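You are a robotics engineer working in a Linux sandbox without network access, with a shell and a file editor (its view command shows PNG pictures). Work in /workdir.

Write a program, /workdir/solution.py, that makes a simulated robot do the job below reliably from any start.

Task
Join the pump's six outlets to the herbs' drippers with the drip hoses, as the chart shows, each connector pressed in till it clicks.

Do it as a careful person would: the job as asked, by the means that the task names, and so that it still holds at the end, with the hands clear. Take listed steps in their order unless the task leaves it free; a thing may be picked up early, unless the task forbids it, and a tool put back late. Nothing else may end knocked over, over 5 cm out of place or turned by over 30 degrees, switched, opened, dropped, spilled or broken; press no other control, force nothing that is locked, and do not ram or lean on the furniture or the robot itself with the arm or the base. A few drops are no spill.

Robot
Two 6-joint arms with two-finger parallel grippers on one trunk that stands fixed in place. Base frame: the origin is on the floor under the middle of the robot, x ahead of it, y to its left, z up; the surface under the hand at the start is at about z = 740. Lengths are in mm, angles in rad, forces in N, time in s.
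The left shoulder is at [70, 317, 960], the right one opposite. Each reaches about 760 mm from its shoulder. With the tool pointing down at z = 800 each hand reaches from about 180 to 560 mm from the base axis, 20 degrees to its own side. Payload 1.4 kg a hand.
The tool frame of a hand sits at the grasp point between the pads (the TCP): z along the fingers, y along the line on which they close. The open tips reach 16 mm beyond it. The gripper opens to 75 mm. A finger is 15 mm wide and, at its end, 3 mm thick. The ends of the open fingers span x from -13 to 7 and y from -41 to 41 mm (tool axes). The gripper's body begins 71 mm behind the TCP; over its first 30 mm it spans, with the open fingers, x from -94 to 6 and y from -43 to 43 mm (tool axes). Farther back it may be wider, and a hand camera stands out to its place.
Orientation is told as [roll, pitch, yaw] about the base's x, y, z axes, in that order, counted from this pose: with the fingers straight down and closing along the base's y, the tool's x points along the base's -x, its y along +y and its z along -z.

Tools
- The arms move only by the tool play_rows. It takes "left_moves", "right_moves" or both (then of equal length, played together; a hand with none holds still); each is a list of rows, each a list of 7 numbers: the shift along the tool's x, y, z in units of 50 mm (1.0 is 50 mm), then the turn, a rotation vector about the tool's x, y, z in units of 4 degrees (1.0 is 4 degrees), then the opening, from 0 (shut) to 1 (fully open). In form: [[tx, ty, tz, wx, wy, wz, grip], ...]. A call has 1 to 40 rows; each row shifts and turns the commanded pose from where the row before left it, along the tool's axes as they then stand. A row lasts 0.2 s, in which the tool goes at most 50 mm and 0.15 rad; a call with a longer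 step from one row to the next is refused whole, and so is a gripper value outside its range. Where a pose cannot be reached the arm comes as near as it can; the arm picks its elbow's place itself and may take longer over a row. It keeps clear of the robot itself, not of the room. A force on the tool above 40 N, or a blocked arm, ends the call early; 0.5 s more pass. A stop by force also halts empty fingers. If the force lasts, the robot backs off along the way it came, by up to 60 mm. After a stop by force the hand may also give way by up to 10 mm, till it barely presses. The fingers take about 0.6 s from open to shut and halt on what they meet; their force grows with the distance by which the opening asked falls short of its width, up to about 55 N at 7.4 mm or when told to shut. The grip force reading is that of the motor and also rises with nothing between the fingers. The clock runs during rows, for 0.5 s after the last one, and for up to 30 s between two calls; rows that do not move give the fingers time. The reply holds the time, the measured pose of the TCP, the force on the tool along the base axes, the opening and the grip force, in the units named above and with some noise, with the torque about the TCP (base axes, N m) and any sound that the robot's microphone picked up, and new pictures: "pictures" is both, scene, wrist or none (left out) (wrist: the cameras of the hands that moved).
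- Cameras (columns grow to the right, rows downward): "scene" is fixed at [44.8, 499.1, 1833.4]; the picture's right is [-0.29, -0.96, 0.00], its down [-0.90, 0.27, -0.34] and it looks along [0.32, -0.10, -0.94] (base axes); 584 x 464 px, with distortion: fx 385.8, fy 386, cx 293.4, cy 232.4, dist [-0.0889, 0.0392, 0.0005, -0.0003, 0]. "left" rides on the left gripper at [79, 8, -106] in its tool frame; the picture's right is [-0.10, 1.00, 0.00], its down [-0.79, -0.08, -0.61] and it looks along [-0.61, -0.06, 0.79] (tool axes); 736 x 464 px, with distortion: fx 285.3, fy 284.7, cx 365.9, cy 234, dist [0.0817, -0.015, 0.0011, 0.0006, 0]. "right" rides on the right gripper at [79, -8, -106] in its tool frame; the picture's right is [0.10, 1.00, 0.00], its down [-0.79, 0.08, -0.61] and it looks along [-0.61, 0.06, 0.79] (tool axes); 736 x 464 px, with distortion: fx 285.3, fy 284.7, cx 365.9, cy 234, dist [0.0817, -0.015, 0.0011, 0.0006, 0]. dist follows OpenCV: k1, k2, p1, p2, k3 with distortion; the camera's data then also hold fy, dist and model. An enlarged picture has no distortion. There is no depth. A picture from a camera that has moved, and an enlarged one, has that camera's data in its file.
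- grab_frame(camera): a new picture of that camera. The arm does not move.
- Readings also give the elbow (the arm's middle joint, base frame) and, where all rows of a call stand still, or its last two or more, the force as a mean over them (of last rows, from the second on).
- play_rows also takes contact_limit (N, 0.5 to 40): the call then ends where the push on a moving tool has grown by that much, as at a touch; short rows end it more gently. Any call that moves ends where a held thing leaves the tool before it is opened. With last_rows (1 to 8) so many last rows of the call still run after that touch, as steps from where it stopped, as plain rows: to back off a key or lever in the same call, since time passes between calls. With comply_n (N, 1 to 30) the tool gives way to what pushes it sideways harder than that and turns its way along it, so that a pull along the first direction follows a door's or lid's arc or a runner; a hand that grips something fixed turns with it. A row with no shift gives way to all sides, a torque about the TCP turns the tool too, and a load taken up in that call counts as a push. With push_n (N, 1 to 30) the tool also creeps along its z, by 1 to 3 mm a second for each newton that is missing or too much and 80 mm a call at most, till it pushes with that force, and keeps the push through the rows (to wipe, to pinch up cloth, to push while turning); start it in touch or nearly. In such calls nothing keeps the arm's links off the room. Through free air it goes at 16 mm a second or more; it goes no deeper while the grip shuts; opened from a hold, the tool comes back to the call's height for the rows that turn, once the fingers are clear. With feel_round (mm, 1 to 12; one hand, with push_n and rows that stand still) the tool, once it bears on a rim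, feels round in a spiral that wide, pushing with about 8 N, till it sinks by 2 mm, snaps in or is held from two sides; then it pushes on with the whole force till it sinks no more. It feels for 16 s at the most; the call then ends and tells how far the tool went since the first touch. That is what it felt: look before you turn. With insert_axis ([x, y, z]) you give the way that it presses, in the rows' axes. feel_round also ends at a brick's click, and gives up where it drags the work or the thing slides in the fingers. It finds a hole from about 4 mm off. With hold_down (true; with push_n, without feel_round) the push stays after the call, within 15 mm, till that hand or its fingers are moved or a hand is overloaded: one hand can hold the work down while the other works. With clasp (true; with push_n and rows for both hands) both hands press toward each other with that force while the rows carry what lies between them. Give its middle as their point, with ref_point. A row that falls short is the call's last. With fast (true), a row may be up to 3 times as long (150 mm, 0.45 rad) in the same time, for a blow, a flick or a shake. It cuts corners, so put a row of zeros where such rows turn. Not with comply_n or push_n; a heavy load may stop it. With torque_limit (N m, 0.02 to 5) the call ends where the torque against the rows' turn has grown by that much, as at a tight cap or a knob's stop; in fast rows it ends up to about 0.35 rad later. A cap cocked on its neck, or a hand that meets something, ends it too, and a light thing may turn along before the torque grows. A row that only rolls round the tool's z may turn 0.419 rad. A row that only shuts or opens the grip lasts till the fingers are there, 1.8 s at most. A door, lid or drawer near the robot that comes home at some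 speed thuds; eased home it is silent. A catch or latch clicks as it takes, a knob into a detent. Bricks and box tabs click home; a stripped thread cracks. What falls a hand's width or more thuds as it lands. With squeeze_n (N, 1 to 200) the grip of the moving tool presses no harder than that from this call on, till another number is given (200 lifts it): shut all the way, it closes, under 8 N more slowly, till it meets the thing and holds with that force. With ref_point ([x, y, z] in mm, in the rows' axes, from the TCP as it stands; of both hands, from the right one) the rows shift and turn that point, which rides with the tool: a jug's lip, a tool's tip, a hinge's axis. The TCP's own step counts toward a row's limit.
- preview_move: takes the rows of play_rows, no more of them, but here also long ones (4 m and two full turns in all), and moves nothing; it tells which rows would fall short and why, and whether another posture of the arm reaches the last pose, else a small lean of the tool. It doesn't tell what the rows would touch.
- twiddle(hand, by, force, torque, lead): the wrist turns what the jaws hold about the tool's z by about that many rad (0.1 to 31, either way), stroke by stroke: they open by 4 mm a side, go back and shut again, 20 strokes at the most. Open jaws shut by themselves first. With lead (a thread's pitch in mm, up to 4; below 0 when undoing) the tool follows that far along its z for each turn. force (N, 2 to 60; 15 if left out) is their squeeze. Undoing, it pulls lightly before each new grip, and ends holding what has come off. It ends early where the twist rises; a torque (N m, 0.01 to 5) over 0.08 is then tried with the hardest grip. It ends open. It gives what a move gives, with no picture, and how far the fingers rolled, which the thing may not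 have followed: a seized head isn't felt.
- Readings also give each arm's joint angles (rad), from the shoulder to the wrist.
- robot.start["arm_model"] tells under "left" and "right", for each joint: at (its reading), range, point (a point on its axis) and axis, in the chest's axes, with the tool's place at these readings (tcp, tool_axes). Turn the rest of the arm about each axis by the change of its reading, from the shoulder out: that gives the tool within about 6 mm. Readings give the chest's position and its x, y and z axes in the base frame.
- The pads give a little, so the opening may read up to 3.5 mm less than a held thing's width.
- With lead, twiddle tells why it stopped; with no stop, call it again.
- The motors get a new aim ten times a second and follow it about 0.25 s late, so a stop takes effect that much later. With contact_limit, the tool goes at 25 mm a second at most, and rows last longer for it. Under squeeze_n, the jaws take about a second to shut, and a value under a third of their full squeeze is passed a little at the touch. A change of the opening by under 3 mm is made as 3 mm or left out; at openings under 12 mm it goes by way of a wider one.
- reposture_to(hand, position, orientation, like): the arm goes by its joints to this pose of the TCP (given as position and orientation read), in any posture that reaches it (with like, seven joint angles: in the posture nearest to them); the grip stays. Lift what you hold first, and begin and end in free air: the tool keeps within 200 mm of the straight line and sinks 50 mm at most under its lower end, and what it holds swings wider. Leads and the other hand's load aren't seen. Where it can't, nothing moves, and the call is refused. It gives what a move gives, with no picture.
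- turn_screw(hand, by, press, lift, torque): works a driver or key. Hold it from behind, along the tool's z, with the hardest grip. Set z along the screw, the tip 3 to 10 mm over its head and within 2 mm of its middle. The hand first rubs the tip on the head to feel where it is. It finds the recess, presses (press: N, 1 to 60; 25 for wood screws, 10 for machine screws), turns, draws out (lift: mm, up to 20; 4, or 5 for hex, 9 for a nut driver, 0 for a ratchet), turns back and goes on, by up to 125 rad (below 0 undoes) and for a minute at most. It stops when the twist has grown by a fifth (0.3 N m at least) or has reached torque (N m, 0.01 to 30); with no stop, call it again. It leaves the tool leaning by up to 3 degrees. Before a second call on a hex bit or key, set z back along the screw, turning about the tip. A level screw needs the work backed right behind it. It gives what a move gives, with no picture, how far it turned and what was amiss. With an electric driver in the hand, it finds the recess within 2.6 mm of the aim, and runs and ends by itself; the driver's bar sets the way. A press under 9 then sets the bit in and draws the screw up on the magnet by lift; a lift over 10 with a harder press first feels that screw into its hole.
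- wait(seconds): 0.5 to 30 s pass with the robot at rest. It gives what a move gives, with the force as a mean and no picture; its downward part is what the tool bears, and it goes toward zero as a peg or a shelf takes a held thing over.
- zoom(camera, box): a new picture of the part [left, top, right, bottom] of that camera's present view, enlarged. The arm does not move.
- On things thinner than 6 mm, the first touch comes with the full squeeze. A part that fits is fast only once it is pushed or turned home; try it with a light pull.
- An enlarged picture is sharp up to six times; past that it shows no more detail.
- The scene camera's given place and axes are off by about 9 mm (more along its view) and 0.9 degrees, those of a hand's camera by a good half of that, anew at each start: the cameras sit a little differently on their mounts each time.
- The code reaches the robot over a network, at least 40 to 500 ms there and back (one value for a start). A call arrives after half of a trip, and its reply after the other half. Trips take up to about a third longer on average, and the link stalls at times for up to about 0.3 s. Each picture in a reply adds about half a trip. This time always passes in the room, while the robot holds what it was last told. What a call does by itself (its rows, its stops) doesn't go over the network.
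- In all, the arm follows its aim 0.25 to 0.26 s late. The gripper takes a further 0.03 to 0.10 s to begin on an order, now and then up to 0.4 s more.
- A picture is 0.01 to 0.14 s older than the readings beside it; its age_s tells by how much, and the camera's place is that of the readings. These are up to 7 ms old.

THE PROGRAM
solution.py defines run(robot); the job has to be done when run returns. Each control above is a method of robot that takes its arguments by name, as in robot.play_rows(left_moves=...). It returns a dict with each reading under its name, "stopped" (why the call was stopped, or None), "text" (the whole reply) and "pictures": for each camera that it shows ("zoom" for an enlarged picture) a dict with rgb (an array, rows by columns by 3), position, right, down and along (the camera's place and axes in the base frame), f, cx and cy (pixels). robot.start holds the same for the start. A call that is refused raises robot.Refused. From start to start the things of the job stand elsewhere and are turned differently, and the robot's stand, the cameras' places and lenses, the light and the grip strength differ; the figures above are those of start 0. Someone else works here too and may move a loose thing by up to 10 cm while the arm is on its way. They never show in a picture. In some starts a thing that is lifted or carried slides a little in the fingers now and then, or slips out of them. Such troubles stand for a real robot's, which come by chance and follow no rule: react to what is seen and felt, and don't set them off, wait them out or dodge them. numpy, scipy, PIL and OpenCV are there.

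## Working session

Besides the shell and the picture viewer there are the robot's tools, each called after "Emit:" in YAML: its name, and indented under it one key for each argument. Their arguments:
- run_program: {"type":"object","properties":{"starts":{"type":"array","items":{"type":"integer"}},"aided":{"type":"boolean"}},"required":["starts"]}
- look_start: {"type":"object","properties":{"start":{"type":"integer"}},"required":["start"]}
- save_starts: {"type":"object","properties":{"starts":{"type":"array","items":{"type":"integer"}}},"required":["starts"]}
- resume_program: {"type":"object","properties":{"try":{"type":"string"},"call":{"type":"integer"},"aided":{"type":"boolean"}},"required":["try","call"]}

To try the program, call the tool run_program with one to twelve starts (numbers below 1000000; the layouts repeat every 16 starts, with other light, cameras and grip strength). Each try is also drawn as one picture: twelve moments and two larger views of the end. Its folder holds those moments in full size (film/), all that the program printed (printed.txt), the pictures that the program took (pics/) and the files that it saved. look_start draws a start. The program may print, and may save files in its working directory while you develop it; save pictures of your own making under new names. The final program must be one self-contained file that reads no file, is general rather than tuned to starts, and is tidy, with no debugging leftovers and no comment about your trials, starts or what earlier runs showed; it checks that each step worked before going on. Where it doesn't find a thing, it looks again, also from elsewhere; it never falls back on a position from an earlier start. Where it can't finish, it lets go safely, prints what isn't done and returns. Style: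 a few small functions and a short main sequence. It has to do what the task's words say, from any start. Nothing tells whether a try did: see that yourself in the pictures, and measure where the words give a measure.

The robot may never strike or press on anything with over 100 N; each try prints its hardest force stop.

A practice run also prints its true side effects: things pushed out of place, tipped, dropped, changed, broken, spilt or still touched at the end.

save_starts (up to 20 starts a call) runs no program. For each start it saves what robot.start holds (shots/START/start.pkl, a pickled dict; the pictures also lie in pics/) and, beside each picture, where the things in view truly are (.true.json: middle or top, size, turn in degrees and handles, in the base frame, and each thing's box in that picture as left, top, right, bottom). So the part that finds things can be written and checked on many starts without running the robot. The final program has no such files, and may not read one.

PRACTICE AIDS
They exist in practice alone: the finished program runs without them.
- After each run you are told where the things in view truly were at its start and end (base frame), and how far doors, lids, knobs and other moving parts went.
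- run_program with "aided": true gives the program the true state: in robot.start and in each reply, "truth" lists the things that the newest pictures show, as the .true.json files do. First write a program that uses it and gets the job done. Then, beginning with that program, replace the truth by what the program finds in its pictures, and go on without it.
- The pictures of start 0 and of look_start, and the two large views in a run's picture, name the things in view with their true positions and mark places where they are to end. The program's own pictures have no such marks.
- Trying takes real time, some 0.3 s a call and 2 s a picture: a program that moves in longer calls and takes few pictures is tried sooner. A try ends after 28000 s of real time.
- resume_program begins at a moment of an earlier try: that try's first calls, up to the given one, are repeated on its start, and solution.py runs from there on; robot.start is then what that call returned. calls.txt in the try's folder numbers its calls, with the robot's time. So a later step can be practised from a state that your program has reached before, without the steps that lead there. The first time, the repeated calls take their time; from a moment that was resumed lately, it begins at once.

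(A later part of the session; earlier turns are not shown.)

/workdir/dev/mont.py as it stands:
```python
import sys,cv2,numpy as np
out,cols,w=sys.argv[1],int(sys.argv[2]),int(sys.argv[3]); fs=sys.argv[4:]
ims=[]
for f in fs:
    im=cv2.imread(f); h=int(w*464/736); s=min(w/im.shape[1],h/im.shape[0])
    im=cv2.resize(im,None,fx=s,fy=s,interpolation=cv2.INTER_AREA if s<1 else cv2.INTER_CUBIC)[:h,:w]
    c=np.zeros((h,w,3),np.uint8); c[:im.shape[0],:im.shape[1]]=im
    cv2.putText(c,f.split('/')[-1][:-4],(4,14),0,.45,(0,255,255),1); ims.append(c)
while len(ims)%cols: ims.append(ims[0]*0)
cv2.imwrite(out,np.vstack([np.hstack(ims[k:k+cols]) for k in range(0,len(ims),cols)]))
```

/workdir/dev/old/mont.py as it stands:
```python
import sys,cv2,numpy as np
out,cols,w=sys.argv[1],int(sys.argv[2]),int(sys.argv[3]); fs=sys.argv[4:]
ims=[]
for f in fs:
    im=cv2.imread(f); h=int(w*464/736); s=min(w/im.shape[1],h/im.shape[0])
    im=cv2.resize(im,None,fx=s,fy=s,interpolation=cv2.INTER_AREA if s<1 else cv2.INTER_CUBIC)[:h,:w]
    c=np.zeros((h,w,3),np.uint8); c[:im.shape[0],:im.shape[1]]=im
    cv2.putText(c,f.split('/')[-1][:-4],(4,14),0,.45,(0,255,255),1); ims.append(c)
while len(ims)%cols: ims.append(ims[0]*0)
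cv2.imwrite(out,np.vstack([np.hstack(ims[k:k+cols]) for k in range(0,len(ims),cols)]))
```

```bash
cd /workdir && cat dev/sk.py
```

```text
TABLE = 740.0
CORNER = np.array([7.0, 0, 16])
SLANT = 18


def calibrate(hand, poses):
    """Find the camera's true place on the hand from the fingertips, and its colour cast from the table."""
    hand.g, rgb = 60, 0
    for k, pose in enumerate(poses):
        hand.line(*pose)
        view = hand.zoom(hand.pm + hand.Rm @ CORNER, 29)
        rgb = np.maximum(rgb, view.rgb)
        a, b = find_fingertips(view, hand.pm, hand.Rm, rgb)
        scale = (hand.width + 3.3) / (b[1] - a[1])
        if k and abs(a[0] - b[0]) < 1.2 and abs(scale - 1) < 0.12 and max(abs(a[3] - 3.6), abs(b[3] - 3.6)) < 1:
            hand.offset = CORNER - scale * ((a + b)[:3] / 2 - hand.lens.pos) - hand.lens.pos
            red, green = view.rgb[..., 0], view.rgb[..., 1]
            hand.tint = np.clip((np.median((red - green)[red > 90]) + 25) / 55, 0.75, 1.2)
            return
    raise Trouble('the fingertips are not to be seen')


def lying(face, axis):
    return [(face[2] - TABLE - 7) / 10, axis[2] / 0.04]


def near(face, axis, mm, rad):
    return lambda f, a: np.r_[(f - face) / mm, (a - axis) / rad]


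def find_lying(view):
    """Connectors that lie on the table, as (front face, axis)."""
    found = []
    count, label = cv2.connectedComponents(np.uint8(view.orange > 0.72))
    for k in np.nonzero(np.bincount(label.ravel())[1:] > 40)[0] + 1:
        rays = view.rays(np.argwhere(label == k)[:, ::-1])
        if rays[:, 2].max() > -0.3:
            continue
        P = view.pos + rays * (TABLE + 7 - view.pos[2]) / rays[:, 2:]
        mid = P.mean(0)
        spread, axes = np.linalg.eigh(np.cov(P.T))
        if 6 ** 2 < spread[2] < 22 ** 2 and 2.5 ** 2 < spread[1] < 11 ** 2:
            face, axis, score = max((fit_connector(view, mid + 11 * a, a, lying) for a in (axes[:, 2], -axes[:, 2])), key=lambda f: f[2])
            if score > 0.7:
                found.append((face, axis))
    return found


def litter(view, P, radius, own=None):
    """The share of the table round P that is hidden or covered, other than by the given connector."""
    red = view.rgb[..., 0]
    covered = np.float32((red < 0.36 * np.percentile(red[::8, ::8], 75)) | (view.orange > 0.8))
    if own:
        covered *= 1 - cv2.dilate(silhouette(view, *own), np.ones((int(4 * view.scale(P)) | 1,) * 2))
    span = np.linspace(-radius, radius, 41)
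    return view.sample(plane(P - 4 * UP, *np.eye(3)[:2], span, span), covered, 1)[np.hypot(*np.meshgrid(span, span)) < radius].mean()


def change(before, view, face, axis):
    """How much the orange patch of this connector differs between two pictures from one place."""
    mask = silhouette(view, face, axis)
    around = cv2.dilate(mask, np.ones((int(16 * view.scale(face)) | 1,) * 2))
    return np.sum(around * (np.abs(before.orange - view.orange) > 0.35)) / mask.sum()


def track(hand, face, axis, reach, rad=0.1):
    """Look closely at the connector that is expected here and return its pose."""
    view = hand.zoom(face - 11 * axis, 20 + reach)
    f, a, score = fit_connector(view, align(view, face, axis, reach), axis, near(face, axis, reach / 2, rad))
    LOG('fit', f, a, 'moved', f - face, round(score, 2)); DRAW(view, f, a, getattr(view, 'dbg', None))
    if score < 0.4:
        raise Trouble('a connector is not where it was')
    return f, a


def heading(v):
    return np.degrees(np.arctan2(v[1], v[0]))


def toward(yaw):
    return rv(np.radians(yaw) * UP)[:, 0]


def pin_pose(face, axis, tilt, gap=4):
    """Pose in which the fingers stand on the table beside the pin, gap mm before the body."""
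    R, t = ori(heading(-axis), tilt), np.radians(tilt)
    ahead = 12.5 * np.cos(t) + (13 + 12.5 * np.sin(t)) * np.tan(np.radians(39) + t) + gap
    return face + ahead * toward(heading(axis)) - 6.3 * UP - R @ CORNER, R


def waist_pose(face, axis, tilt, sense):
    """Pose in which the fingers stand beside the middle of a lying connector."""
    R = ori(heading(sense * axis), tilt)
    return face - 12 * axis - 5 * UP - R @ [1.5, 0, 14], R


def rear_pose(face, axis, side):
    """Pose in which the fingers hold the body from behind."""
    y = unit(side - axis * (axis @ side))
    z = rv(-np.radians(SLANT) * y) @ axis
    R = np.c_[np.cross(y, z), y, z]
    return face - 5.5 * axis - R @ [1.5, 0, 16], R


def reach_down(hand, face, axis, grasp):
    """Bring the open fingers down round a lying connector, looking again on the way."""
    for height, reach in ((70, 30), (18, 10)):
        p, R = grasp(face, axis)
        hand.line(p + height * UP, R)
        face, axis = track(hand, face, axis, reach, 0.2)
    return face, axis


def pick_pin(hand, face, axis, tilt):
    hand.g = 26
    face, axis = reach_down(hand, face, axis, lambda f, a: pin_pose(f, a, tilt))
    hand.g = 16
    hand.settle(*pin_pose(face, axis, tilt), step=8, within=1.5)
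    face, axis = track(hand, face, axis, 5)
    hand.grip(9)
    hand.settle(*pin_pose(face, axis, tilt, -1), step=3, within=1.5)
    hand.grip(0)
    hand.held = hand.to_tool(face, axis)
    if not 2.6 < hand.width < 5.5:
        hand.grip(26)
        raise Trouble('the pin was missed')
    hand.line(hand.p + 40 * UP, step=15)


def pick_waist(hand, face, axis, tilt, sense):
    hand.g = 28
    face, axis = reach_down(hand, face, axis, lambda f, a: waist_pose(f, a, tilt, sense))
    hand.settle(*waist_pose(face, axis, tilt, sense), step=8, within=2)
    hand.grip(0)
    hand.held = hand.to_tool(face, axis)
    hand.line(hand.p + 40 * UP, step=15)


def hand_over(right, left):
    """The left hand takes, from behind, the connector that the right one holds out by its pin."""
    face, axis = right.to_base(*right.held)
    left.g = 36
    for back, reach in ((70, 50), (30, 12), (0, 5), (0, 5)):
        p, R = rear_pose(face, axis, right.Rm[:, 1])
        left.settle(p - back * R @ [-0.3, 0, 1], R, step=35 if back > 40 else 10, within=1 + back)
        face, axis = track(left, face, axis, reach)
    held = left.to_tool(face, axis); LOG('held', held)
    left.grip(0)
    if not 10 < left.width < 16:
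        left.grip(36)
        raise Trouble('the body was missed')
    left.held = held
    right.grip(22)
    right.line(right.p + 25 * axis - 15 * right.R[:, 2], step=15)
    right.line(right.p - 50 * right.R[:, 2])


def upright(hand, up, yaw):
    """Orientation in which the held connector points straight down."""
    axis = hand.held[1]
    R = ori(yaw, -np.degrees(np.arctan2(axis[0], axis[2])))
    return rv(np.cross(R @ axis, -up)) @ R


def poke(hand, tip, goal, up):
    """Lower the pin at goal; tells whether it went into a hole."""
    def off(): return hand.pm + hand.Rm @ tip - goal
    hand.line(goal + 1.5 * up - hand.R @ tip, step=2)
    for k in range(8):
        miss = off() - up * (up @ off())
        if np.linalg.norm(miss) < 0.5:
            break
        hand.line(hand.p - 0.35 * miss + up * np.clip(1.2 - up @ off(), -0.3, 0.6))
    rest = hand.force @ up
    LOG('poke from', off())
    hand.line(hand.p - 3 * up, step=1)
    for _ in range(10):
        LOG('   at', off(), round(hand.force @ up - rest, 1))
        if up @ off() < -4.5:
            return True
        if hand.force @ up - rest > 9:
            break
        hand.line(hand.p - 1.2 * up)
    return up @ off() < -3


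def aim(hand, mouth, R, outlet, yaw):
    """Set the pin into the socket."""
    up = R[:, 2]
    def pin(): return hand.held[0] + 11 * hand.held[1] + 0.01 * (hand.lens.pos - hand.held[0])
    for attempt in range(8):
        turn = upright(hand, up, yaw)
        hand.line(mouth + 6 * up - turn @ pin(), turn, step=3 if attempt else 15)
        face, axis = hand.to_base(*hand.held)
        view = hand.zoom(mouth + 14 * up, 24)
        f, a, score = fit_connector(view, face, axis, near(face, axis, 1, 0.05))
        LOG('held', hand.to_tool(f, a), score); DRAW(view, f, a, view.dbg)
        if not attempt:
            found, score = find_socket(view, mouth, R, outlet, 5, cv2.dilate(silhouette(view, f, a), np.ones((9, 9))))
            LOG('socket', mouth, found - mouth, score); RING(view, found, up)
            if score < 0.5:
                raise Trouble('the socket is not to be seen')
            mouth = found
        if poke(hand, pin(), mouth, up):
            return mouth, pin()
        T = hand.pm + hand.Rm @ pin()
        view = hand.zoom(mouth + 12 * up, 22)
        found, score = find_socket(view, T, R, outlet, 4, cv2.dilate(silhouette(view, *hand.to_base(*hand.held)), np.ones((9, 9))))
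        LOG('missed by', T - found, score, 'goal shift', found - mouth); RING(view, found, up); DRAW(view, *hand.to_base(*hand.held))
        hand.line(hand.p + 5 * up, step=2)
        mouth = mouth + 0.7 * (found - mouth - up * (up @ (found - mouth)))
    raise Trouble('the pin did not find its socket')


def press(hand, up):
    """Push till the connector clicks, then take the load off; tells whether it clicked."""
    clicked = False
    for _ in range(25):
        reply = hand.line(hand.p - 1.5 * up + 0.15 * (hand.force - up * (up @ hand.force)))
        clicked = 'snap' in str(reply.get('heard'))
        if clicked or hand.force @ up > 32:
            break
    hand.line(hand.pm - 1 * up, step=3)
    return clicked


def plug(hand, mouth, R, outlet, yaw):
    aim(hand, mouth, R, outlet, yaw)
    for _ in range(4):
        clicked, held = press(hand, R[:, 2]), hand.held
        hand.grip(26)
        if clicked:
            hand.line(hand.p + 50 * R[:, 2], step=15)
            return
        hand.grip(0)
        hand.held = held
    raise Trouble('the connector did not click')
```

```bash
cd /workdir && cat dev/job.py dev/dbg.py dev/off.py
```

```text
class Planter:
    """The tray with the pump and the pots, and the chart behind it."""

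    def __init__(s, left):
        left.g = 75
        for x, y in ((230, 330), (290, 260), (290, 400), (200, 280), (330, 330)):
            if s.locate(left, np.array([x, y, 1010]), -15) and s.locate(left, s.spot(30, 0, 190), -10):
                s.mouths, s.bench = {}, s.spot(30, -400, 0)
                s.bench[0] = np.clip(s.bench[0], 330, 370)
                return
        raise Trouble('the pump is not to be seen')

    def locate(s, left, p, tilt):
        left.line(p, ori(0, tilt))
        view = left.look()
        s.p, s.R, agreed = fit_planter(view, *find_pump(view)[1:])
        LOG('pump', s.p, np.degrees(rlog(s.R)), agreed)
        s.origin, s.flat = np.r_[s.p[:2], TABLE], rv(np.radians(heading(s.R[:, 0])) * UP)
        return len(agreed) >= 8

    def spot(s, back, left, height):
        return s.origin + s.flat @ [back, left, height]

    def beside(s, P):
        return abs((P - s.origin) @ s.flat[:, 1]) > 205

    def near_bench(s):
        return [s.bench + [x, y, 0] for y in range(-50, 60, 20) for x in (30, 0, -30)]

    def room(s, p, R):
        """How far a hand in this pose stays from the pots and the chart."""
        parts = np.array([CAMERA, (-94, 43, -71), (-94, -43, -71), (6, 43, -71), (6, -43, -71), (-44, 45, -166), (-44, -45, -166)])
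        back, left, height = ((p + parts @ R.T - s.origin) @ s.flat).T
        top = np.interp(back, [-110, -20, 60, 230, 340, 450], [0, 90, 110, 110, 255, 0])
        return np.maximum(np.abs(left) - 205, height - top).min()

    def survey(s, left, socket, wish):
        """Note where the socket's mouth seems to be for a hand that is about to plug it."""
        mouth = s.p + s.R @ SOCKETS[socket]
        yaw = max(wish + np.arange(-50, 51, 5), key=lambda yaw: min(left.camera_room(mouth + 100 * UP, ori(yaw, -SLANT)), 20) - abs(yaw - wish) / 100)
        R = ori(yaw, -SLANT)
        over = [(np.r_[left.p[:2], TABLE + 240], left.R), (np.r_[mouth[:2], TABLE + 240], R)]
        left.route(*over[:2 * (socket < 7)], (mouth + 38 * UP, R))
        s.p, s.R, agreed = fit_planter(left.look(), s.p, s.R)
        LOG('survey', socket, yaw, s.p + s.R @ SOCKETS[socket] - mouth, np.degrees(rlog(s.R)), agreed)
        s.mouths[socket] = s.p + s.R @ SOCKETS[socket], s.R, socket < 6, yaw


def scan(hand, spot, yaw):
    """Enlarged picture of the table round the spot."""
    hand.g, R = 0, ori(yaw, -15)
    hand.line(max((spot + height * (UP - 0.36 * toward(yaw)) for height in (280, 240, 200)), key=lambda p: min(hand.margin(p, R), 0.03)), R)
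    return hand.zoom(spot, 170)


def ease(hand, planter, p, R):
    """Above 0 where the hand can come down into this pose; 0.3 where it does so with room to spare."""
    return min(hand.margin(p, R), hand.margin(p + 70 * UP, R), hand.camera_room(p, R) / 100 - 0.05, planter.room(p, R) / 100 - 0.05, 0.3)


def raised(hand, p, R):
    """Pose above this one in which a hose hangs clear of the table."""
    p = np.r_[p[:2], TABLE + 330]
    return max(((p, rv(pitch * unit(np.cross(p - hand.base, UP))) @ R) for pitch in np.arange(0, 1.1, 0.1)), key=lambda pose: min(hand.margin(*pose), 0.1))


def aloft(hand, azimuth):
    """Pose in which a hose hangs clear of the planter."""
    return hand.base + 350 * toward(azimuth) + 380 * UP, ori(azimuth, -85)


def lay_down(hand, planter, spots):
    """Lay the hose that hangs from the hand on the first of these spots that is within reach."""
    axis = hand.held[1]
    yaws = (-75,) if axis[0] < 0 else (60,) if hand.name == 'left' else (30,)
    p, R = max(((spot + 14 * UP, ori(yaw, tilt)) for spot, yaw, tilt in product(spots, yaws, (-45, -30, -10, 10, 30))),
               key=lambda o: min(ease(hand, planter, *o), 0.15) - abs(o[1][2] @ axis) / 50)
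    p = p - UP * min(R[2] @ part for part in (CORNER, hand.held[0] + 11 * axis, hand.held[0] - 32 * axis))
    high = raised(hand, p + 80 * toward(heading(R @ axis)), R)
    if hand.name == 'left' and hand.p[1] > planter.spot(60, -200, 0)[1]:
        hand.route(*(aloft(hand, a) for a in np.linspace(heading(hand.p - hand.base), heading(p - hand.base), 5)))
    else:
        hand.route(raised(hand, hand.p, hand.R))
    hand.route(high, (p + 100 * UP, R), (p, R), step=25)
    hand.grip(40)
    hand.route((p + 100 * UP, R), raised(hand, p, R))


def park(hand):
    hand.line(hand.base + [250, -40, 80], ori(0, -35))


def lift_any(hand, planter, view, connectors):
    """Pick up the connector that is easiest to take by its middle."""
    def merit(option):
        face, axis, tilt, sense = option
        return (ease(hand, planter, *waist_pose(*option)) - litter(view, face - 12 * axis, 18, (face, axis)) - abs(tilt + 10) / 1000
                - np.linalg.norm(face - hand.base) / 2000 + (0.05 if hand.name == 'left' else -0.05) * sense)
    pick_waist(hand, *max(((*c, tilt, sense) for c in connectors for tilt in (-45, -30, -10, 10, 25) for sense in (1, -1)), key=merit))


def fetch(right, left, planter):
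    """Get one end of a loose hose into the right hand, or move a hose so that this can be done next."""
    park(left)
    for hand, spot, yaw in ((right, planter.bench + [20, 0, 0], 10), (right, planter.bench + [160, 0, 0], 10), (left, planter.spot(110, 430, 0), 50)):
        if hand is left:
            park(right)
        view = scan(hand, spot, yaw)
        connectors = [c for c in find_lying(view) if planter.beside(c[0])]
        for c in connectors: LOG('lying', c, litter(view, c[0] + 16 * c[1], 13, c)); DRAW(view, *c)
        if connectors:
            break
    else:
        raise Trouble('no loose hose is to be seen')
    if hand is left:
        lift_any(left, planter, view, connectors)
        return lay_down(left, planter, planter.near_bench())
    in_the_way = [c for c in connectors if c[0][0] < planter.bench[0] + 70]
    if len(in_the_way) > 2:
        spots = sorted((planter.bench + [x, y, 0] for x in (150, 190) for y in range(-120, 81, 20)), key=lambda P: litter(view, P, 45))
        lift_any(right, planter, view, in_the_way)
        return lay_down(right, planter, spots)
    def merit(option):
        face, axis, tilt = option
        return ease(right, planter, *pin_pose(*option)) - 10 * litter(view, face + 16 * axis, 13, (face, axis)) - (tilt + 32) / 100
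    best = max(((*c, tilt) for c in in_the_way or connectors for tilt in (-32, -24)), key=merit)
    LOG('best', best, merit(best))
    if merit(best) > 0.08:
        return pick_pin(right, *best)
    lift_any(right, planter, view, in_the_way or connectors)
    lay_down(right, planter, planter.near_bench())


def meeting(right, left, end):
    """Pose in which the right hand holds out a connector whose hose leads to the given place."""
    face, axis = right.held
    def pose(yaw, slope, distance):
        R = ori(yaw, slope - np.degrees(np.arctan2(axis[0], axis[2])))
        return np.r_[end[:2], TABLE + 190] - distance * toward(yaw) - R @ face, R
    def merit(option):
        p, R = pose(*option)
        q, S = rear_pose(p + R @ face, R @ axis, R[:, 1])
        return min(right.margin(p, R), right.camera_room(p, R) / 100, left.margin(q, S), left.margin(q - 70 * S @ [-0.3, 0, 1], S) + 0.05, 0.18) - abs(option[2] - 170) / 1000 - abs(option[1] - 40) / 500
    best = max(product(range(50, 111, 5), (30, 40, 50), range(110, 211, 20)), key=merit)
    LOG('meeting', best, merit(best))
    return pose(*best)


def pass_first_end(right, left, planter):
    p, R = meeting(right, left, planter.bench + [70, 150, 0])
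    right.route((right.p + 100 * UP, right.R), raised(right, right.p, right.R), (p + [0, -130, 120], ori(50, -50)), (p + [0, -80, 50], ori(55, -65)), (p, R))
    hand_over(right, left)


def take_second_end(right, left, planter):
    """The left hand lets the other end down on the table, and the right hand picks it up."""
    yaw = heading(-left.R[:, 0])
    spot, way = np.r_[left.p[:2], TABLE], toward(yaw)
    right.g = 75
    right.route((right.p - 40 * way + 30 * UP, ori(yaw, -50)), (spot - 130 * way + 130 * UP, ori(yaw, -15)))
    view = right.zoom(spot, 90)
    left.line(spot + 20 * way + 120 * UP, ori(yaw, 35), step=15)
    for drag in (100, 130, 155, 180):
        left.line(spot + drag * way + (70 + 0.3 * drag) * UP, step=15)
        before, view = view, right.zoom(spot, 90)
        for c in find_lying(view): LOG('seen', c, change(before, view, *c), litter(view, c[0] + 16 * c[1], 13, c)); DRAW(view, *c)
        moved = [c for c in find_lying(view) if change(before, view, *c) > 0.3]
        if len(moved) == 1:
            face, axis = moved[0]
            if litter(view, face + 16 * axis, 13, moved[0]) < 0.02 and ease(right, planter, *pin_pose(face, axis, -32)) > 0:
                return pick_pin(right, face, axis, -32)
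    raise Trouble('the second end does not lie free')


def plug_first_end(right, left, planter, socket):
    mouth, R, _, yaw = planter.mouths[socket]
    p, S = meeting(right, left, mouth)
    together({left: (np.r_[left.p[:2], TABLE + 220] + [0, 50, 0], ori(50, -SLANT)), right: (np.r_[right.p[:2], TABLE + 190], right.R)})
    together({left: (np.r_[mouth[:2], TABLE + 220], ori(yaw, -SLANT)), right: (p, S)}); SCN(left.robot)
    plug(left, *planter.mouths[socket])
    left.line(np.r_[left.p[:2], TABLE + 270])


def plug_second_end(right, left, planter, socket):
    mouth, R, _, yaw = planter.mouths[socket]
    right.line(right.p + [0, -100, 60])
    left.route((left.p + 50 * UP, ori(heading(-left.R[:, 0]), -10)), (np.r_[mouth[:2], TABLE + 240], ori(yaw, -SLANT)))
    right.look()
    plug(left, *planter.mouths[socket])
    left.line(np.r_[left.p[:2], TABLE + 270])


def run(robot):
    left, right = Arm(robot, 'left'), Arm(robot, 'right')
    calibrate(right, [(np.array([300 - 12 * k, -80 - 25 * k, 930]), ori(10 + 15 * k, 0)) for k in range(5)])
    calibrate(left, [(np.array([300 - 12 * k, 560 + 15 * k, 930]), ori(35 + 15 * k, 0)) for k in range(5)])
    planter = Planter(left)
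    pairs = [(1, 6), (0, 7), (4, 8), (2, 9), (5, 10), (3, 11)]
    for outlet, dripper in pairs:
        planter.survey(left, outlet, np.clip(heading(planter.flat @ (SOCKETS[dripper] - SOCKETS[outlet])), -50, 50))
    for outlet, dripper in pairs:
        planter.survey(left, dripper, -20)
    STATE(left, right, planter)
    for outlet, dripper in pairs[:NH]:
        for _ in range(5):
            if not right.held:
                fetch(right, left, planter)
        pass_first_end(right, left, planter); SCN(robot)
        take_second_end(right, left, planter); SCN(robot)
        plug_first_end(right, left, planter, dripper); SCN(robot)
        hand_over(right, left); SCN(robot)
        plug_second_end(right, left, planter, outlet); right.look(); park(left); SCN(robot)
NH = 3


# ---- development hooks
import time as _time
np.set_printoptions(precision=2, suppress=True, linewidth=200)
SCENE = []
_N = [0, None, None]
_LOG = open('log.txt', 'w')
def LOG(*a): print(f'[{_N[0]}]', *a, file=_LOG, flush=True)
def DRAW(v, face, axis, o=None):
    if _N[1] is not v: _N[1], _N[2] = v, np.uint8(v.rgb).copy()
    im = _N[2]; u = unit(np.cross(axis, face - v.pos)); w = np.cross(axis, u); A = np.linspace(0, 2 * np.pi, 30)
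    for part in SHAPE:
        for a, r in part[[0, -1]]: cv2.polylines(im, [np.int32(v.project(face + a * axis + r * (np.outer(np.cos(A), u) + np.outer(np.sin(A), w))) * 16)], True, (0, 255, 0), 1, cv2.LINE_AA, 4)
        for sg in (1, -1): cv2.polylines(im, [np.int32(v.project([face + a * axis + sg * r * u for a, r in part]) * 16)], False, (0, 255, 0), 1, cv2.LINE_AA, 4)
    if o is not None:
        for p, d in zip(v.project(v.pos + o[0]), o[1]): cv2.circle(im, tuple(map(int, p.round())), 1, (0, 128, 255) if d else (255, 255, 255), -1)
    cv2.imwrite(f'd{_N[0]:04d}.jpg', im[:, :, ::-1])
def RING(v, P, up, r=3.3, col=(0, 255, 255)):
    if _N[1] is not v: _N[1], _N[2] = v, np.uint8(v.rgb).copy()
    u = unit(np.cross(up, P - v.pos)); w = np.cross(up, u); A = np.linspace(0, 2 * np.pi, 30)
    cv2.polylines(_N[2], [np.int32(v.project(P + r * (np.outer(np.cos(A), u) + np.outer(np.sin(A), w))) * 16)], True, col, 1, cv2.LINE_AA, 4)
    cv2.imwrite(f'd{_N[0]:04d}.jpg', _N[2][:, :, ::-1])
def szoom(robot, P, half=60):
    if not SCENE: SCENE.append(robot.start['pictures'].get('scene') or robot.grab_frame(camera='scene')['pictures']['scene'])
    c = View(SCENE[0]); u, v = c.project(P); h = half * c.f[0] / np.linalg.norm(P - c.pos)
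    try: return robot.zoom(camera='scene', box=[int(max(0, u - h * 1.25)), int(max(0, v - h)), int(min(584, u + h * 1.25)), int(min(464, v + h))])
    except robot.Refused as e: print('szoom', e)
def SCN(robot): szoom(robot, np.array([370, 180, 850]), 260)
def STATE(left, right, planter):
    import pickle
    pickle.dump(dict(left=(left.offset, left.tint), right=(right.offset, right.tint), planter=planter.__dict__), open('state.pkl', 'wb'))
class Spy:
    def __init__(s, robot): s._r = robot; s.start = robot.start; s.Refused = robot.Refused; s.arms = {}
    def __getattr__(s, name):
        def call(**kw):
            r = getattr(s._r, name)(**kw); _N[0] += 1
            if name == 'play_rows':
                for n in ('left', 'right'):
                    if n + '_moves' in kw and n in s.arms:
                        a = s.arms[n]; a.read(r)
                        extra = [l for l in r['text'].split('\n') if not l.startswith(('left_', 'right_', 'chest', 'time', 'left joints', 'right joints', 'head pan')) and l != r['stopped']]
                        LOG(n[0].upper(), 't', r['time'], len(kw[n + '_moves']), 'cmd', a.p.round(1), 'err', (a.pm - a.p).round(1), np.degrees(rlog(a.Rm @ a.R.T)).round(1), 'F', a.force, 'w', a.width, (r['stopped'] or '')[:150], extra or '')
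            elif r.get('truth'):
                tt = [(t['centre'], t.get('tilt', 0)) for t in r['truth'] if t['centre'][2] > 755 and 'connector' in t['name']]
                if tt: LOG('   truth', tt)
            return r
        return call
_init = Arm.__init__
def _init2(s, robot, name): _init(s, robot, name); robot.arms[name] = s
Arm.__init__ = _init2
_run = run
def run(robot):
    try: _run(Spy(robot))
    except Exception:
        import traceback; LOG(traceback.format_exc()); print(traceback.format_exc().split("\n")[-2][-100:])
import glob,json,time,os,sys
sys.path.insert(0,'/workdir/dev'); os.chdir('/workdir/tmp')
def run(r): pass
for f in os.environ.get('PARTS','arm vis con tray sk dbg').split(): exec(open(f'/workdir/dev/{f}.py').read())
from util import load,save,start
for f in glob.glob('/workdir/tmp/d0*.jpg'): os.remove(f)
LOG=print
def pics(d,kind): return [f[:-4] for f in sorted(glob.glob(f'/workdir/runs/{d}/pics/*{kind}.png'),key=lambda f:int(f.split('/')[-1].split('_')[0]))]
def mont(cols,w): os.system(f'python3 /workdir/dev/mont.py /workdir/tmp/m.jpg {cols} {w} /workdir/tmp/d0*.jpg')
```

```bash
cd /workdir && ls runs | tail -12; tail -n 75 runs/024_start6/log.txt | cut -c1-220
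```

```text
019_start3
020_start10
020_start3
020_start6
021_start3
022_start6
023_start10
023_start3
023_start6
024_start10
024_start3
024_start6
[126]    at [-0.23 -0.41 -1.98] 4.4
[127] L t 212.3 1 cmd [332.3 569.7 844.4] err [  0.2 -12.5   3.4] [-3.2 -0.1  0.3] F [ 0.4 -3.4  6.6] w 12.6  
[127]    at [-0.14 -0.64 -2.48] 5.1
[128] L t 213.6 1 cmd [332.3 569.7 843.2] err [  0.4 -13.1   3.7] [-3.1 -0.3  0.3] F [-1.9 -4.2  8.5] w 12.6  
[128]    at [ 0.15 -1.18 -3.38] 7.1
[129] L t 214.7 1 cmd [332.4 569.6 842. ] err [ -0.1 -13.    3.9] [-3.2 -0.4  0.2] F [ 0.9 -2.7  8.9] w 12.6  
[129]    at [-0.22 -1.25 -4.37] 7.4
[130] L t 215.8 1 cmd [332.4 569.6 840.8] err [ -0.1 -12.8   4.8] [-3.3 -0.3  0.3] F [-1.8 -5.4  9.4] w 12.6  
[130]    at [-0.23 -1.1  -4.66] 7.9
[131] L t 216.9 1 cmd [332.2 568.7 839.4] err [  0.3 -12.2   5.4] [-3.2 -0.4  0.3] F [ 0.6 -1.8 12.7] w 12.6  
[132] L t 218.1 1 cmd [332.4 568.3 837.9] err [  0.3 -12.1   6.2] [-3.1 -0.5  0.4] F [-0.4 -0.8 14.9] w 12.6  
[133] L t 219.1 1 cmd [332.4 568.  836.4] err [  0.7 -11.9   7.1] [-3.1 -0.5  0.4] F [-1.2 -2.1 17.7] w 12.6  
[134] L t 220.2 1 cmd [332.4 567.6 834.9] err [  0.9 -11.8   8.2] [-3.2 -0.6  0.4] F [-0.9 -1.1 20.3] w 12.6  
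[135] L t 221.3 1 cmd [332.4 567.3 833.4] err [  0.7 -11.7   9.2] [-2.9 -0.8  0.4] F [-1.4 -1.7 22.8] w 12.6  
[136] L t 222.5 1 cmd [332.3 566.8 831.9] err [  0.7 -11.2  10.4] [-2.9 -0.8  0.4] F [-2.4 -1.6 25. ] w 12.6  
[137] L t 223.6 1 cmd [332.1 566.4 830.4] err [  1.1 -11.3  11.6] [-2.8 -0.8  0.4] F [-3.  -3.2 26.5] w 12.6  
[138] L t 224.7 1 cmd [331.8 565.7 828.9] err [  0.5 -11.1  10.9] [-2.8 -0.8  0.5] F [-3.5 -3.3 27.6] w 12.6  
[139] L t 225.8 1 cmd [331.5 565.  827.5] err [  1.  -11.   11.3] [-2.9 -0.8  0.5] F [-3.2 -2.5 27.4] w 12.6  
[140] L t 227.0 1 cmd [331.2 564.5 826. ] err [  1.2 -11.   12.1] [-2.8 -0.9  0.4] F [-2.7 -2.6 27.6] w 12.6  
[141] L t 228.1 1 cmd [330.9 563.9 824.5] err [  1.1 -10.9  12.6] [-2.9 -0.9  0.5] F [-3.9 -2.1 29.6] w 12.6  
[142] L t 229.2 1 cmd [330.5 563.3 823. ] err [  1.2 -10.7  13.9] [-2.8 -0.9  0.5] F [-3.3 -2.8 29.7] w 12.6  
[143] L t 230.3 1 cmd [330.2 562.7 821.5] err [  1.6 -10.6  14.4] [-3.  -0.9  0.8] F [-4.9 -3.4 30.8] w 12.6  
[144] L t 231.4 1 cmd [329.6 562.  820. ] err [  2.4 -10.7  14.3] [-3.  -1.   0.9] F [-3.3 -2.1 32.9] w 12.6  
[145] L t 233.5 6 cmd [332.  551.3 833.3] err [3.3 0.5 7.4] [-0.  -1.1  0.1] F [-0.8  1.9 17. ] w 12.6  
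[146] L t 235.0 2 cmd [332.  551.3 833.3] err [5.7 5.3 7.7] [ 1.1 -1.3 -0.3] F [-1.5  0.4 14.8] w 25.6  
[147] L t 236.5 2 cmd [332.  551.3 833.3] err [3.6 0.7 7.4] [-0.3 -0.8  0.1] F [-2.3 -0.8 13.9] w 12.6  
[148] L t 237.7 1 cmd [331.8 551.  831.8] err [3.8 0.9 8.6] [-0.3 -0.8  0.1] F [-1.9 -0.1 18.3] w 12.6  
[149] L t 238.8 1 cmd [331.6 550.9 830.3] err [3.8 0.7 9.6] [-0.  -0.9  0.1] F [-1.8  0.7 22.2] w 12.6  
[150] L t 239.9 1 cmd [331.5 550.8 828.8] err [ 3.7  1.  11. ] [-0.  -0.9  0.1] F [-0.7 -0.5 23.7] w 12.6  
[151] L t 241.0 1 cmd [331.6 550.5 827.3] err [ 3.5  0.6 11.6] [-0.1 -0.9  0.2] F [-3.7 -0.1 26.2] w 12.6  
[152] L t 242.1 1 cmd [331.2 550.3 825.8] err [ 2.7 -0.2 11.5] [-0.3 -0.7  0.3] F [-2.6 -1.3 27.8] w 12.6  
[153] L t 243.2 1 cmd [330.9 549.9 824.3] err [ 2.4 -0.4 10.7] [-0.5 -0.6  0.4] F [-2.7 -1.1 27.9] w 12.6  
[154] L t 244.3 1 cmd [330.7 549.6 822.8] err [ 2.2 -0.4 11.6] [-0.5 -0.6  0.4] F [-3.1 -0.2 29.9] w 12.6  
[155] L t 245.4 1 cmd [330.4 549.3 821.3] err [ 2.5 -0.2 12.9] [-0.5 -0.6  0.4] F [-3.2 -0.3 32. ] w 12.6  
[156] L t 247.3 5 cmd [332.9 549.1 833.2] err [2.8 2.4 7.4] [ 0.2 -1.   0.5] F [-3.  -0.7 14.9] w 12.6  
[157] L t 248.8 2 cmd [332.9 549.1 833.2] err [4.9 6.8 7.8] [ 1.5 -1.3  0.4] F [-1.4  2.  15.1] w 25.6  
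[158] L t 250.3 2 cmd [332.9 549.1 833.2] err [3.1 2.1 7.3] [ 0.5 -0.8  0.5] F [-1.9 -0.6 17.5] w 12.6  
[159] L t 251.5 1 cmd [332.8 548.8 831.7] err [3.3 2.3 8.7] [ 0.5 -0.8  0.5] F [-2.1  1.4 18.8] w 12.6  
[160] L t 252.6 1 cmd [332.6 548.9 830.2] err [3.2 2.4 9.5] [ 0.6 -0.8  0.5] F [-2.9  0.2 23.7] w 12.6  
[161] L t 253.7 1 cmd [332.3 548.7 828.7] err [ 3.3  2.5 10.9] [ 0.8 -1.   0.5] F [-2.2  0.4 23. ] w 12.6  
[162] L t 254.8 1 cmd [332.1 548.6 827.2] err [ 3.6  2.7 12.3] [ 0.7 -0.9  0.4] F [-4.  -2.  22.9] w 12.6  
[163] L t 255.9 1 cmd [331.7 548.1 825.7] err [ 3.2  1.6 12. ] [ 0.5 -0.6  0.5] F [-4.   0.  27.3] w 12.6  
[164] L t 257.0 1 cmd [331.2 547.9 824.2] err [ 3.1  1.3 12.5] [ 0.5 -0.6  0.5] F [-3.9  0.5 27.6] w 12.6  
[165] L t 258.1 1 cmd [330.8 547.8 822.7] err [ 2.7  1.3 12.3] [ 0.3 -0.5  0.5] F [-2.5 -1.1 27.6] w 12.6  
[166] L t 259.3 1 cmd [330.6 547.5 821.2] err [ 2.6  1.  13. ] [ 0.3 -0.6  0.7] F [-2.1 -0.9 29.1] w 12.6  
[167] L t 260.4 1 cmd [330.5 547.1 819.7] err [ 2.6  1.3 14. ] [ 0.4 -0.6  0.7] F [-4.2 -1.  34.1] w 12.6  
[168] L t 262.3 5 cmd [333.1 548.4 832.7] err [3.  2.8 7.5] [ 0.5 -0.8  0.5] F [-4.4 -0.9 18.4] w 12.6  
[169] L t 263.7 2 cmd [333.1 548.4 832.7] err [5.5 7.5 7.9] [ 2.  -1.1  0. ] F [-2.8  0.6 16.6] w 25.6  
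[170] L t 265.3 2 cmd [333.1 548.4 832.7] err [3.2 2.9 7.5] [ 0.7 -0.8  0.3] F [-2.4 -0.9 19. ] w 12.6  
[171] L t 266.3 1 cmd [332.9 548.1 831.2] err [3.2 3.3 8.9] [ 0.6 -0.8  0.3] F [-3.1 -1.5 20.3] w 12.6  
[172] L t 267.4 1 cmd [332.6 547.7 829.7] err [ 3.6  3.4 10.1] [ 0.6 -0.8  0.3] F [-2.8  0.1 22.9] w 12.6  
[173] L t 268.5 1 cmd [332.3 547.5 828.2] err [ 3.5  2.8 10.8] [ 0.6 -0.8  0.3] F [-3.3  0.7 26.5] w 12.6  
[174] L t 269.6 1 cmd [332.  547.4 826.7] err [ 2.8  2.3 10.3] [ 0.5 -0.8  0.4] F [-3.6 -0.3 26.5] w 12.6  
[175] L t 270.7 1 cmd [331.6 547.2 825.2] err [ 3.3  2.7 12. ] [ 0.5 -0.8  0.4] F [-2.9 -1.2 26.8] w 12.6  
[176] L t 271.8 1 cmd [331.3 546.8 823.7] err [ 2.6  2.1 11.7] [ 0.4 -0.8  0.4] F [-2.8 -0.2 27.2] w 12.6  
[177] L t 272.9 1 cmd [331.1 546.6 822.2] err [ 2.7  2.  12.3] [ 0.4 -0.8  0.4] F [-3.  -1.1 27.6] w 12.6  
[178] L t 274.0 1 cmd [330.8 546.2 820.7] err [ 2.6  1.9 13.1] [ 0.5 -0.9  0.4] F [-3.9 -0.2 31.2] w 12.6  
[179] L t 275.1 1 cmd [330.4 546.  819.2] err [ 2.8  2.2 14.2] [ 0.5 -0.9  0.4] F [-4.2 -1.5 34.3] w 12.6  
[180] L t 277.0 5 cmd [333.2 548.2 832.4] err [3.3 2.9 8.3] [ 0.6 -1.   0.4] F [-0.9  2.3 13.4] w 12.6  
[181] L t 278.5 2 cmd [333.2 548.2 832.4] err [5.5 7.6 8.6] [ 2.2 -1.5  0.3] F [-0.8  1.5 14.2] w 25.6  
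[182] L t 280.0 2 cmd [333.2 548.2 832.4] err [3.6 2.7 8.4] [ 1.1 -0.6  0.2] F [-2.3 -1.2 14. ] w 12.6  
[182] Traceback (most recent call last):
  File "solution.py", line 899, in run
    try: _run(Spy(robot))
         ~~~~^^^^^^^^^^^^
  File "solution.py", line 842, in run
    plug_first_end(right, left, planter, dripper); SCN(robot)
    ~~~~~~~~~~~~~~^^^^^^^^^^^^^^^^^^^^^^^^^^^^^^^
  File "solution.py", line 812, in plug_first_end
    plug(left, *planter.mouths[socket])
    ~~~~^^^^^^^^^^^^^^^^^^^^^^^^^^^^^^^
  File "solution.py", line 630, in plug
    raise Trouble('the connector did not click')
<run_path>.Trouble: the connector did not click
```

View /workdir/start0/pics/000_scene.png

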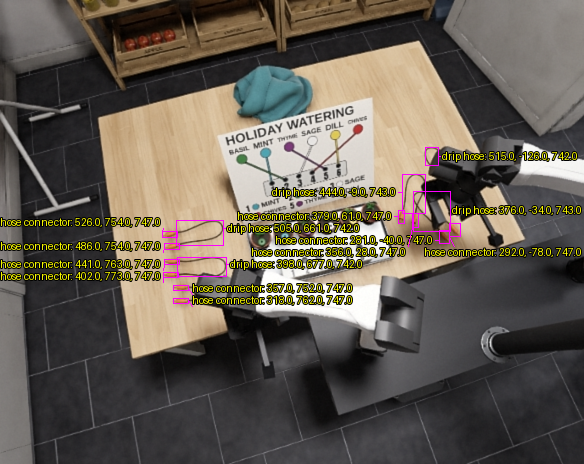

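```bash
cd /workdir; grep -a "^\[[0-9]*\] L \|meeting\|socket\|held" runs/024_start6/log.txt | awk -F'[][]' '$2>=30 && $2<=126' | cut -c1-250
```

```text
[31] L t 59.1 2 cmd [325.1 355.6 857.8] err [-0.6  2.2 -0.2] [-0.3 -0.  -0.2] F [ 2.4  0.8 -0.9] w 75.0  
[33] L t 61.2 2 cmd [321.4 291.7 856.4] err [-0.5  1.  -0.4] [-0.3  0.1 -0.1] F [ 2.6  1.2 -1.1] w 75.0  
[35] L t 63.4 2 cmd [317.6 228.7 855.7] err [ 0.9  1.  -1.2] [-0.3  0.1 -0.2] F [-2.1 -0.2  0.7] w 75.0  
[37] L t 66.5 6 cmd [ 310.2  260.2 1040.2] err [-0.7 -0.8 -3.8] [-0.2 -0.  -0.2] F [ 0.8 -1.2 -0.2] w 75.0  
[54] L t 97.2 1 cmd [ 310.2  260.2 1040.2] err [-0.6  0.4 -3.5] [-0.2 -0.   0.1] F [ 0.1 -0.4 -0.2] w 75.0  
[72] meeting (70, 40, 170) 0.18
[74] L t 135.5 13 cmd [ 349.3   -7.7 1023.1] err [-2.4  0.9  1.1] [ 0.1  0.1 -0.2] F [-3.7  2.  -2.3] w 36.0  
[76] L t 137.8 4 cmd [332.8  -6.5 993.6] err [-0.3  1.3  1.8] [-0.1  0.1  0. ] F [ 3.7 -1.5  1.1] w 36.0  
[78] L t 140.2 4 cmd [335.8  -9.6 958.6] err [-0.4  1.9 -0.4] [ 0.2 -0.2  0.1] F [-2.2  0.6 -0.2] w 36.0  
[79] L t 142.3 6 cmd [335.8  -9.6 958.6] err [ 0.4  0.6 -0. ] [ 0.1 -0.1  0. ] F [-0.2 -0.5  0.5] w 36.0  
[81] L t 144.0 1 cmd [338.6  -8.4 958.7] err [-0.1  1.1  0.2] [ 0.3 -0.  -0.1] F [-0.8 -0.5 -0.4] w 36.0  
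[82] L t 146.2 6 cmd [338.6  -8.4 958.7] err [-0.6  0.   0.2] [ 0.3 -0.  -0.2] F [-0.2  0.4  0.5] w 36.0  
[83] held (array([ 3.66, -0.68, 21.19]), array([ 0.31, -0.  ,  0.95]))
[84] L t 148.3 2 cmd [338.6  -8.4 958.7] err [-0.7  0.   0.2] [ 0.3 -0.  -0.2] F [-0.2 -0.1  0.3] w 12.6  
[91] L t 159.5 7 cmd [345.3  10.4 860. ] err [-0.5  0.4  0.3] [ 0.1  0.1 -0.1] F [0.5 0.1 0.8] w 12.6  
[92] L t 161.6 6 cmd [372.2  85.8 840. ] err [-1.  -2.4 -1. ] [ 0.3 -0.  -0.1] F [-1.  -0.2  0.8] w 12.6  
[110] meeting (100, 30, 190) 0.030362729794065613
[111] L t 191.1 9 cmd [372.2 135.8 960. ] err [1.5 0.3 0.3] [-0.3 -0.1  0.1] F [ 0.6  0.5 -1.3] w 12.6  
[112] L t 194.7 14 cmd [336.9 551.4 960. ] err [ 2.2 -7.3 -0.7] [-2.1  0.2  0.2] F [3.3 0.1 1.3] w 12.6  
[114] L t 197.7 7 cmd [334.1 553.9 856.6] err [ -0.2 -10.8   1.3] [-2.5  0.1  0.3] F [-0.3 -4.3  2.1] w 12.6  
[115] held (array([ 3.73,  0.24, 23.01]), array([0.29, 0.  , 0.96])) 0.4243322487886916
[115] socket [336.88 551.36 819.41] [-1.56  2.47 -0.13] 0.8273725036480077
[116] L t 199.8 3 cmd [332.7 556.2 852. ] err [  0.1 -11.1   2.1] [-2.7 -0.   0.3] F [ 1.4 -3.   2.8] w 12.6  
[117] L t 200.9 1 cmd [332.6 560.6 851.5] err [  1.1 -11.5   0.3] [-2.9 -0.1  0.3] F [-0.9 -5.   0.5] w 12.6  
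[118] L t 202.0 1 cmd [332.3 563.6 851.4] err [  0.7 -11.9   0.6] [-2.9 -0.2  0.3] F [ 0.  -5.   1.7] w 12.6  
[119] L t 203.1 1 cmd [332.1 565.7 851.1] err [  1.  -12.6   0.3] [-3.  -0.1  0.4] F [-0.1 -3.6  2.8] w 12.6  
[120] L t 204.3 1 cmd [331.9 567.3 851.3] err [  0.7 -13.1   0.4] [-3.1 -0.1  0.5] F [ 0.5 -4.4  1.9] w 12.6  
[121] L t 205.4 1 cmd [332.  568.6 851.1] err [  0.1 -13.4   0.9] [-3.1 -0.1  0.5] F [-0.2 -5.   2.1] w 12.6  
[122] L t 206.4 1 cmd [332.2 569.5 850.8] err [  0.6 -12.9   0.5] [-3.1 -0.1  0.4] F [ 0.2 -5.3  1.5] w 12.6  
[123] L t 207.6 1 cmd [332.1 570.  851. ] err [  0.7 -12.6   1.2] [-3.  -0.2  0.4] F [ 2.9 -2.   1.5] w 12.6  
[124] L t 209.0 3 cmd [332.2 569.8 848. ] err [  0.1 -13.3   2.6] [-3.2 -0.   0.3] F [ 0.7 -2.9  2.8] w 12.6  
[125] L t 210.2 1 cmd [332.2 569.8 846.8] err [  0.1 -12.6   2.8] [-3.1 -0.1  0.2] F [ 1.  -3.3  3.5] w 12.6  
[126] L t 211.3 1 cmd [332.2 569.8 845.6] err [  0.2 -12.4   2.7] [-3.1 -0.2  0.3] F [-1.5 -5.2  5.9] w 12.6  
```

```bash
cd /workdir; ls runs/024_start6/pics | tail -12; ls runs/024_start6 runs/024_start6/film; grep -a "^\[11[12]\]" runs/024_start6/log.txt | cut -c1-200
```

```text
119_zoom.json
119_zoom.png
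122_zoom.json
122_zoom.png
128_zoom.json
128_zoom.png
137_zoom.json
137_zoom.png
141_zoom.json
141_zoom.png
143_zoom.json
143_zoom.png
runs/024_start6:
calls.txt
d0039.jpg
d0041.jpg
d0043.jpg
d0056.jpg
d0058.jpg
d0060.jpg
d0065.jpg
d0075.jpg
d0077.jpg
d0080.jpg
d0083.jpg
d0093.jpg
d0095.jpg
d0097.jpg
d0102.jpg
d0115.jpg
film
film.png
log.txt
pics
printed.txt
solution.py
state.pkl

runs/024_start6/film:
00_0s.png
01_19s.png
02_36s.png
03_59s.png
04_78s.png
05_97s.png
06_116s.png
07_140s.png
08_165s.png
09_205s.png
10_242s.png
11_280s.png
[111] L t 191.1 9 cmd [372.2 135.8 960. ] err [1.5 0.3 0.3] [-0.3 -0.1  0.1] F [ 0.6  0.5 -1.3] w 12.6  
[111] R t 191.1 9 cmd [357.3 -10.7 930. ] err [ 1.   1.4 -1.8] [0.1 0.1 0.1] F [-0.3 -0.8 -1.1] w 3.6  
[112] L t 194.7 14 cmd [336.9 551.4 960. ] err [ 2.2 -7.3 -0.7] [-2.1  0.2  0.2] F [3.3 0.1 1.3] w 12.6  
[112] R t 194.7 14 cmd [371.2 345.7 926.7] err [ 1.3  1.2 -0.7] [-0.5  0.2 -0.4] F [-5.3 -5.8  0.9] w 3.6  
```

```bash
cd /workdir && python3 dev/mont.py tmp/m.jpg 2 800 runs/024_start6/pics/141_zoom.png runs/024_start6/pics/143_zoom.png runs/024_start6/film/09_205s.png runs/024_start6/film/11_280s.png
```

```text
(no output)
```

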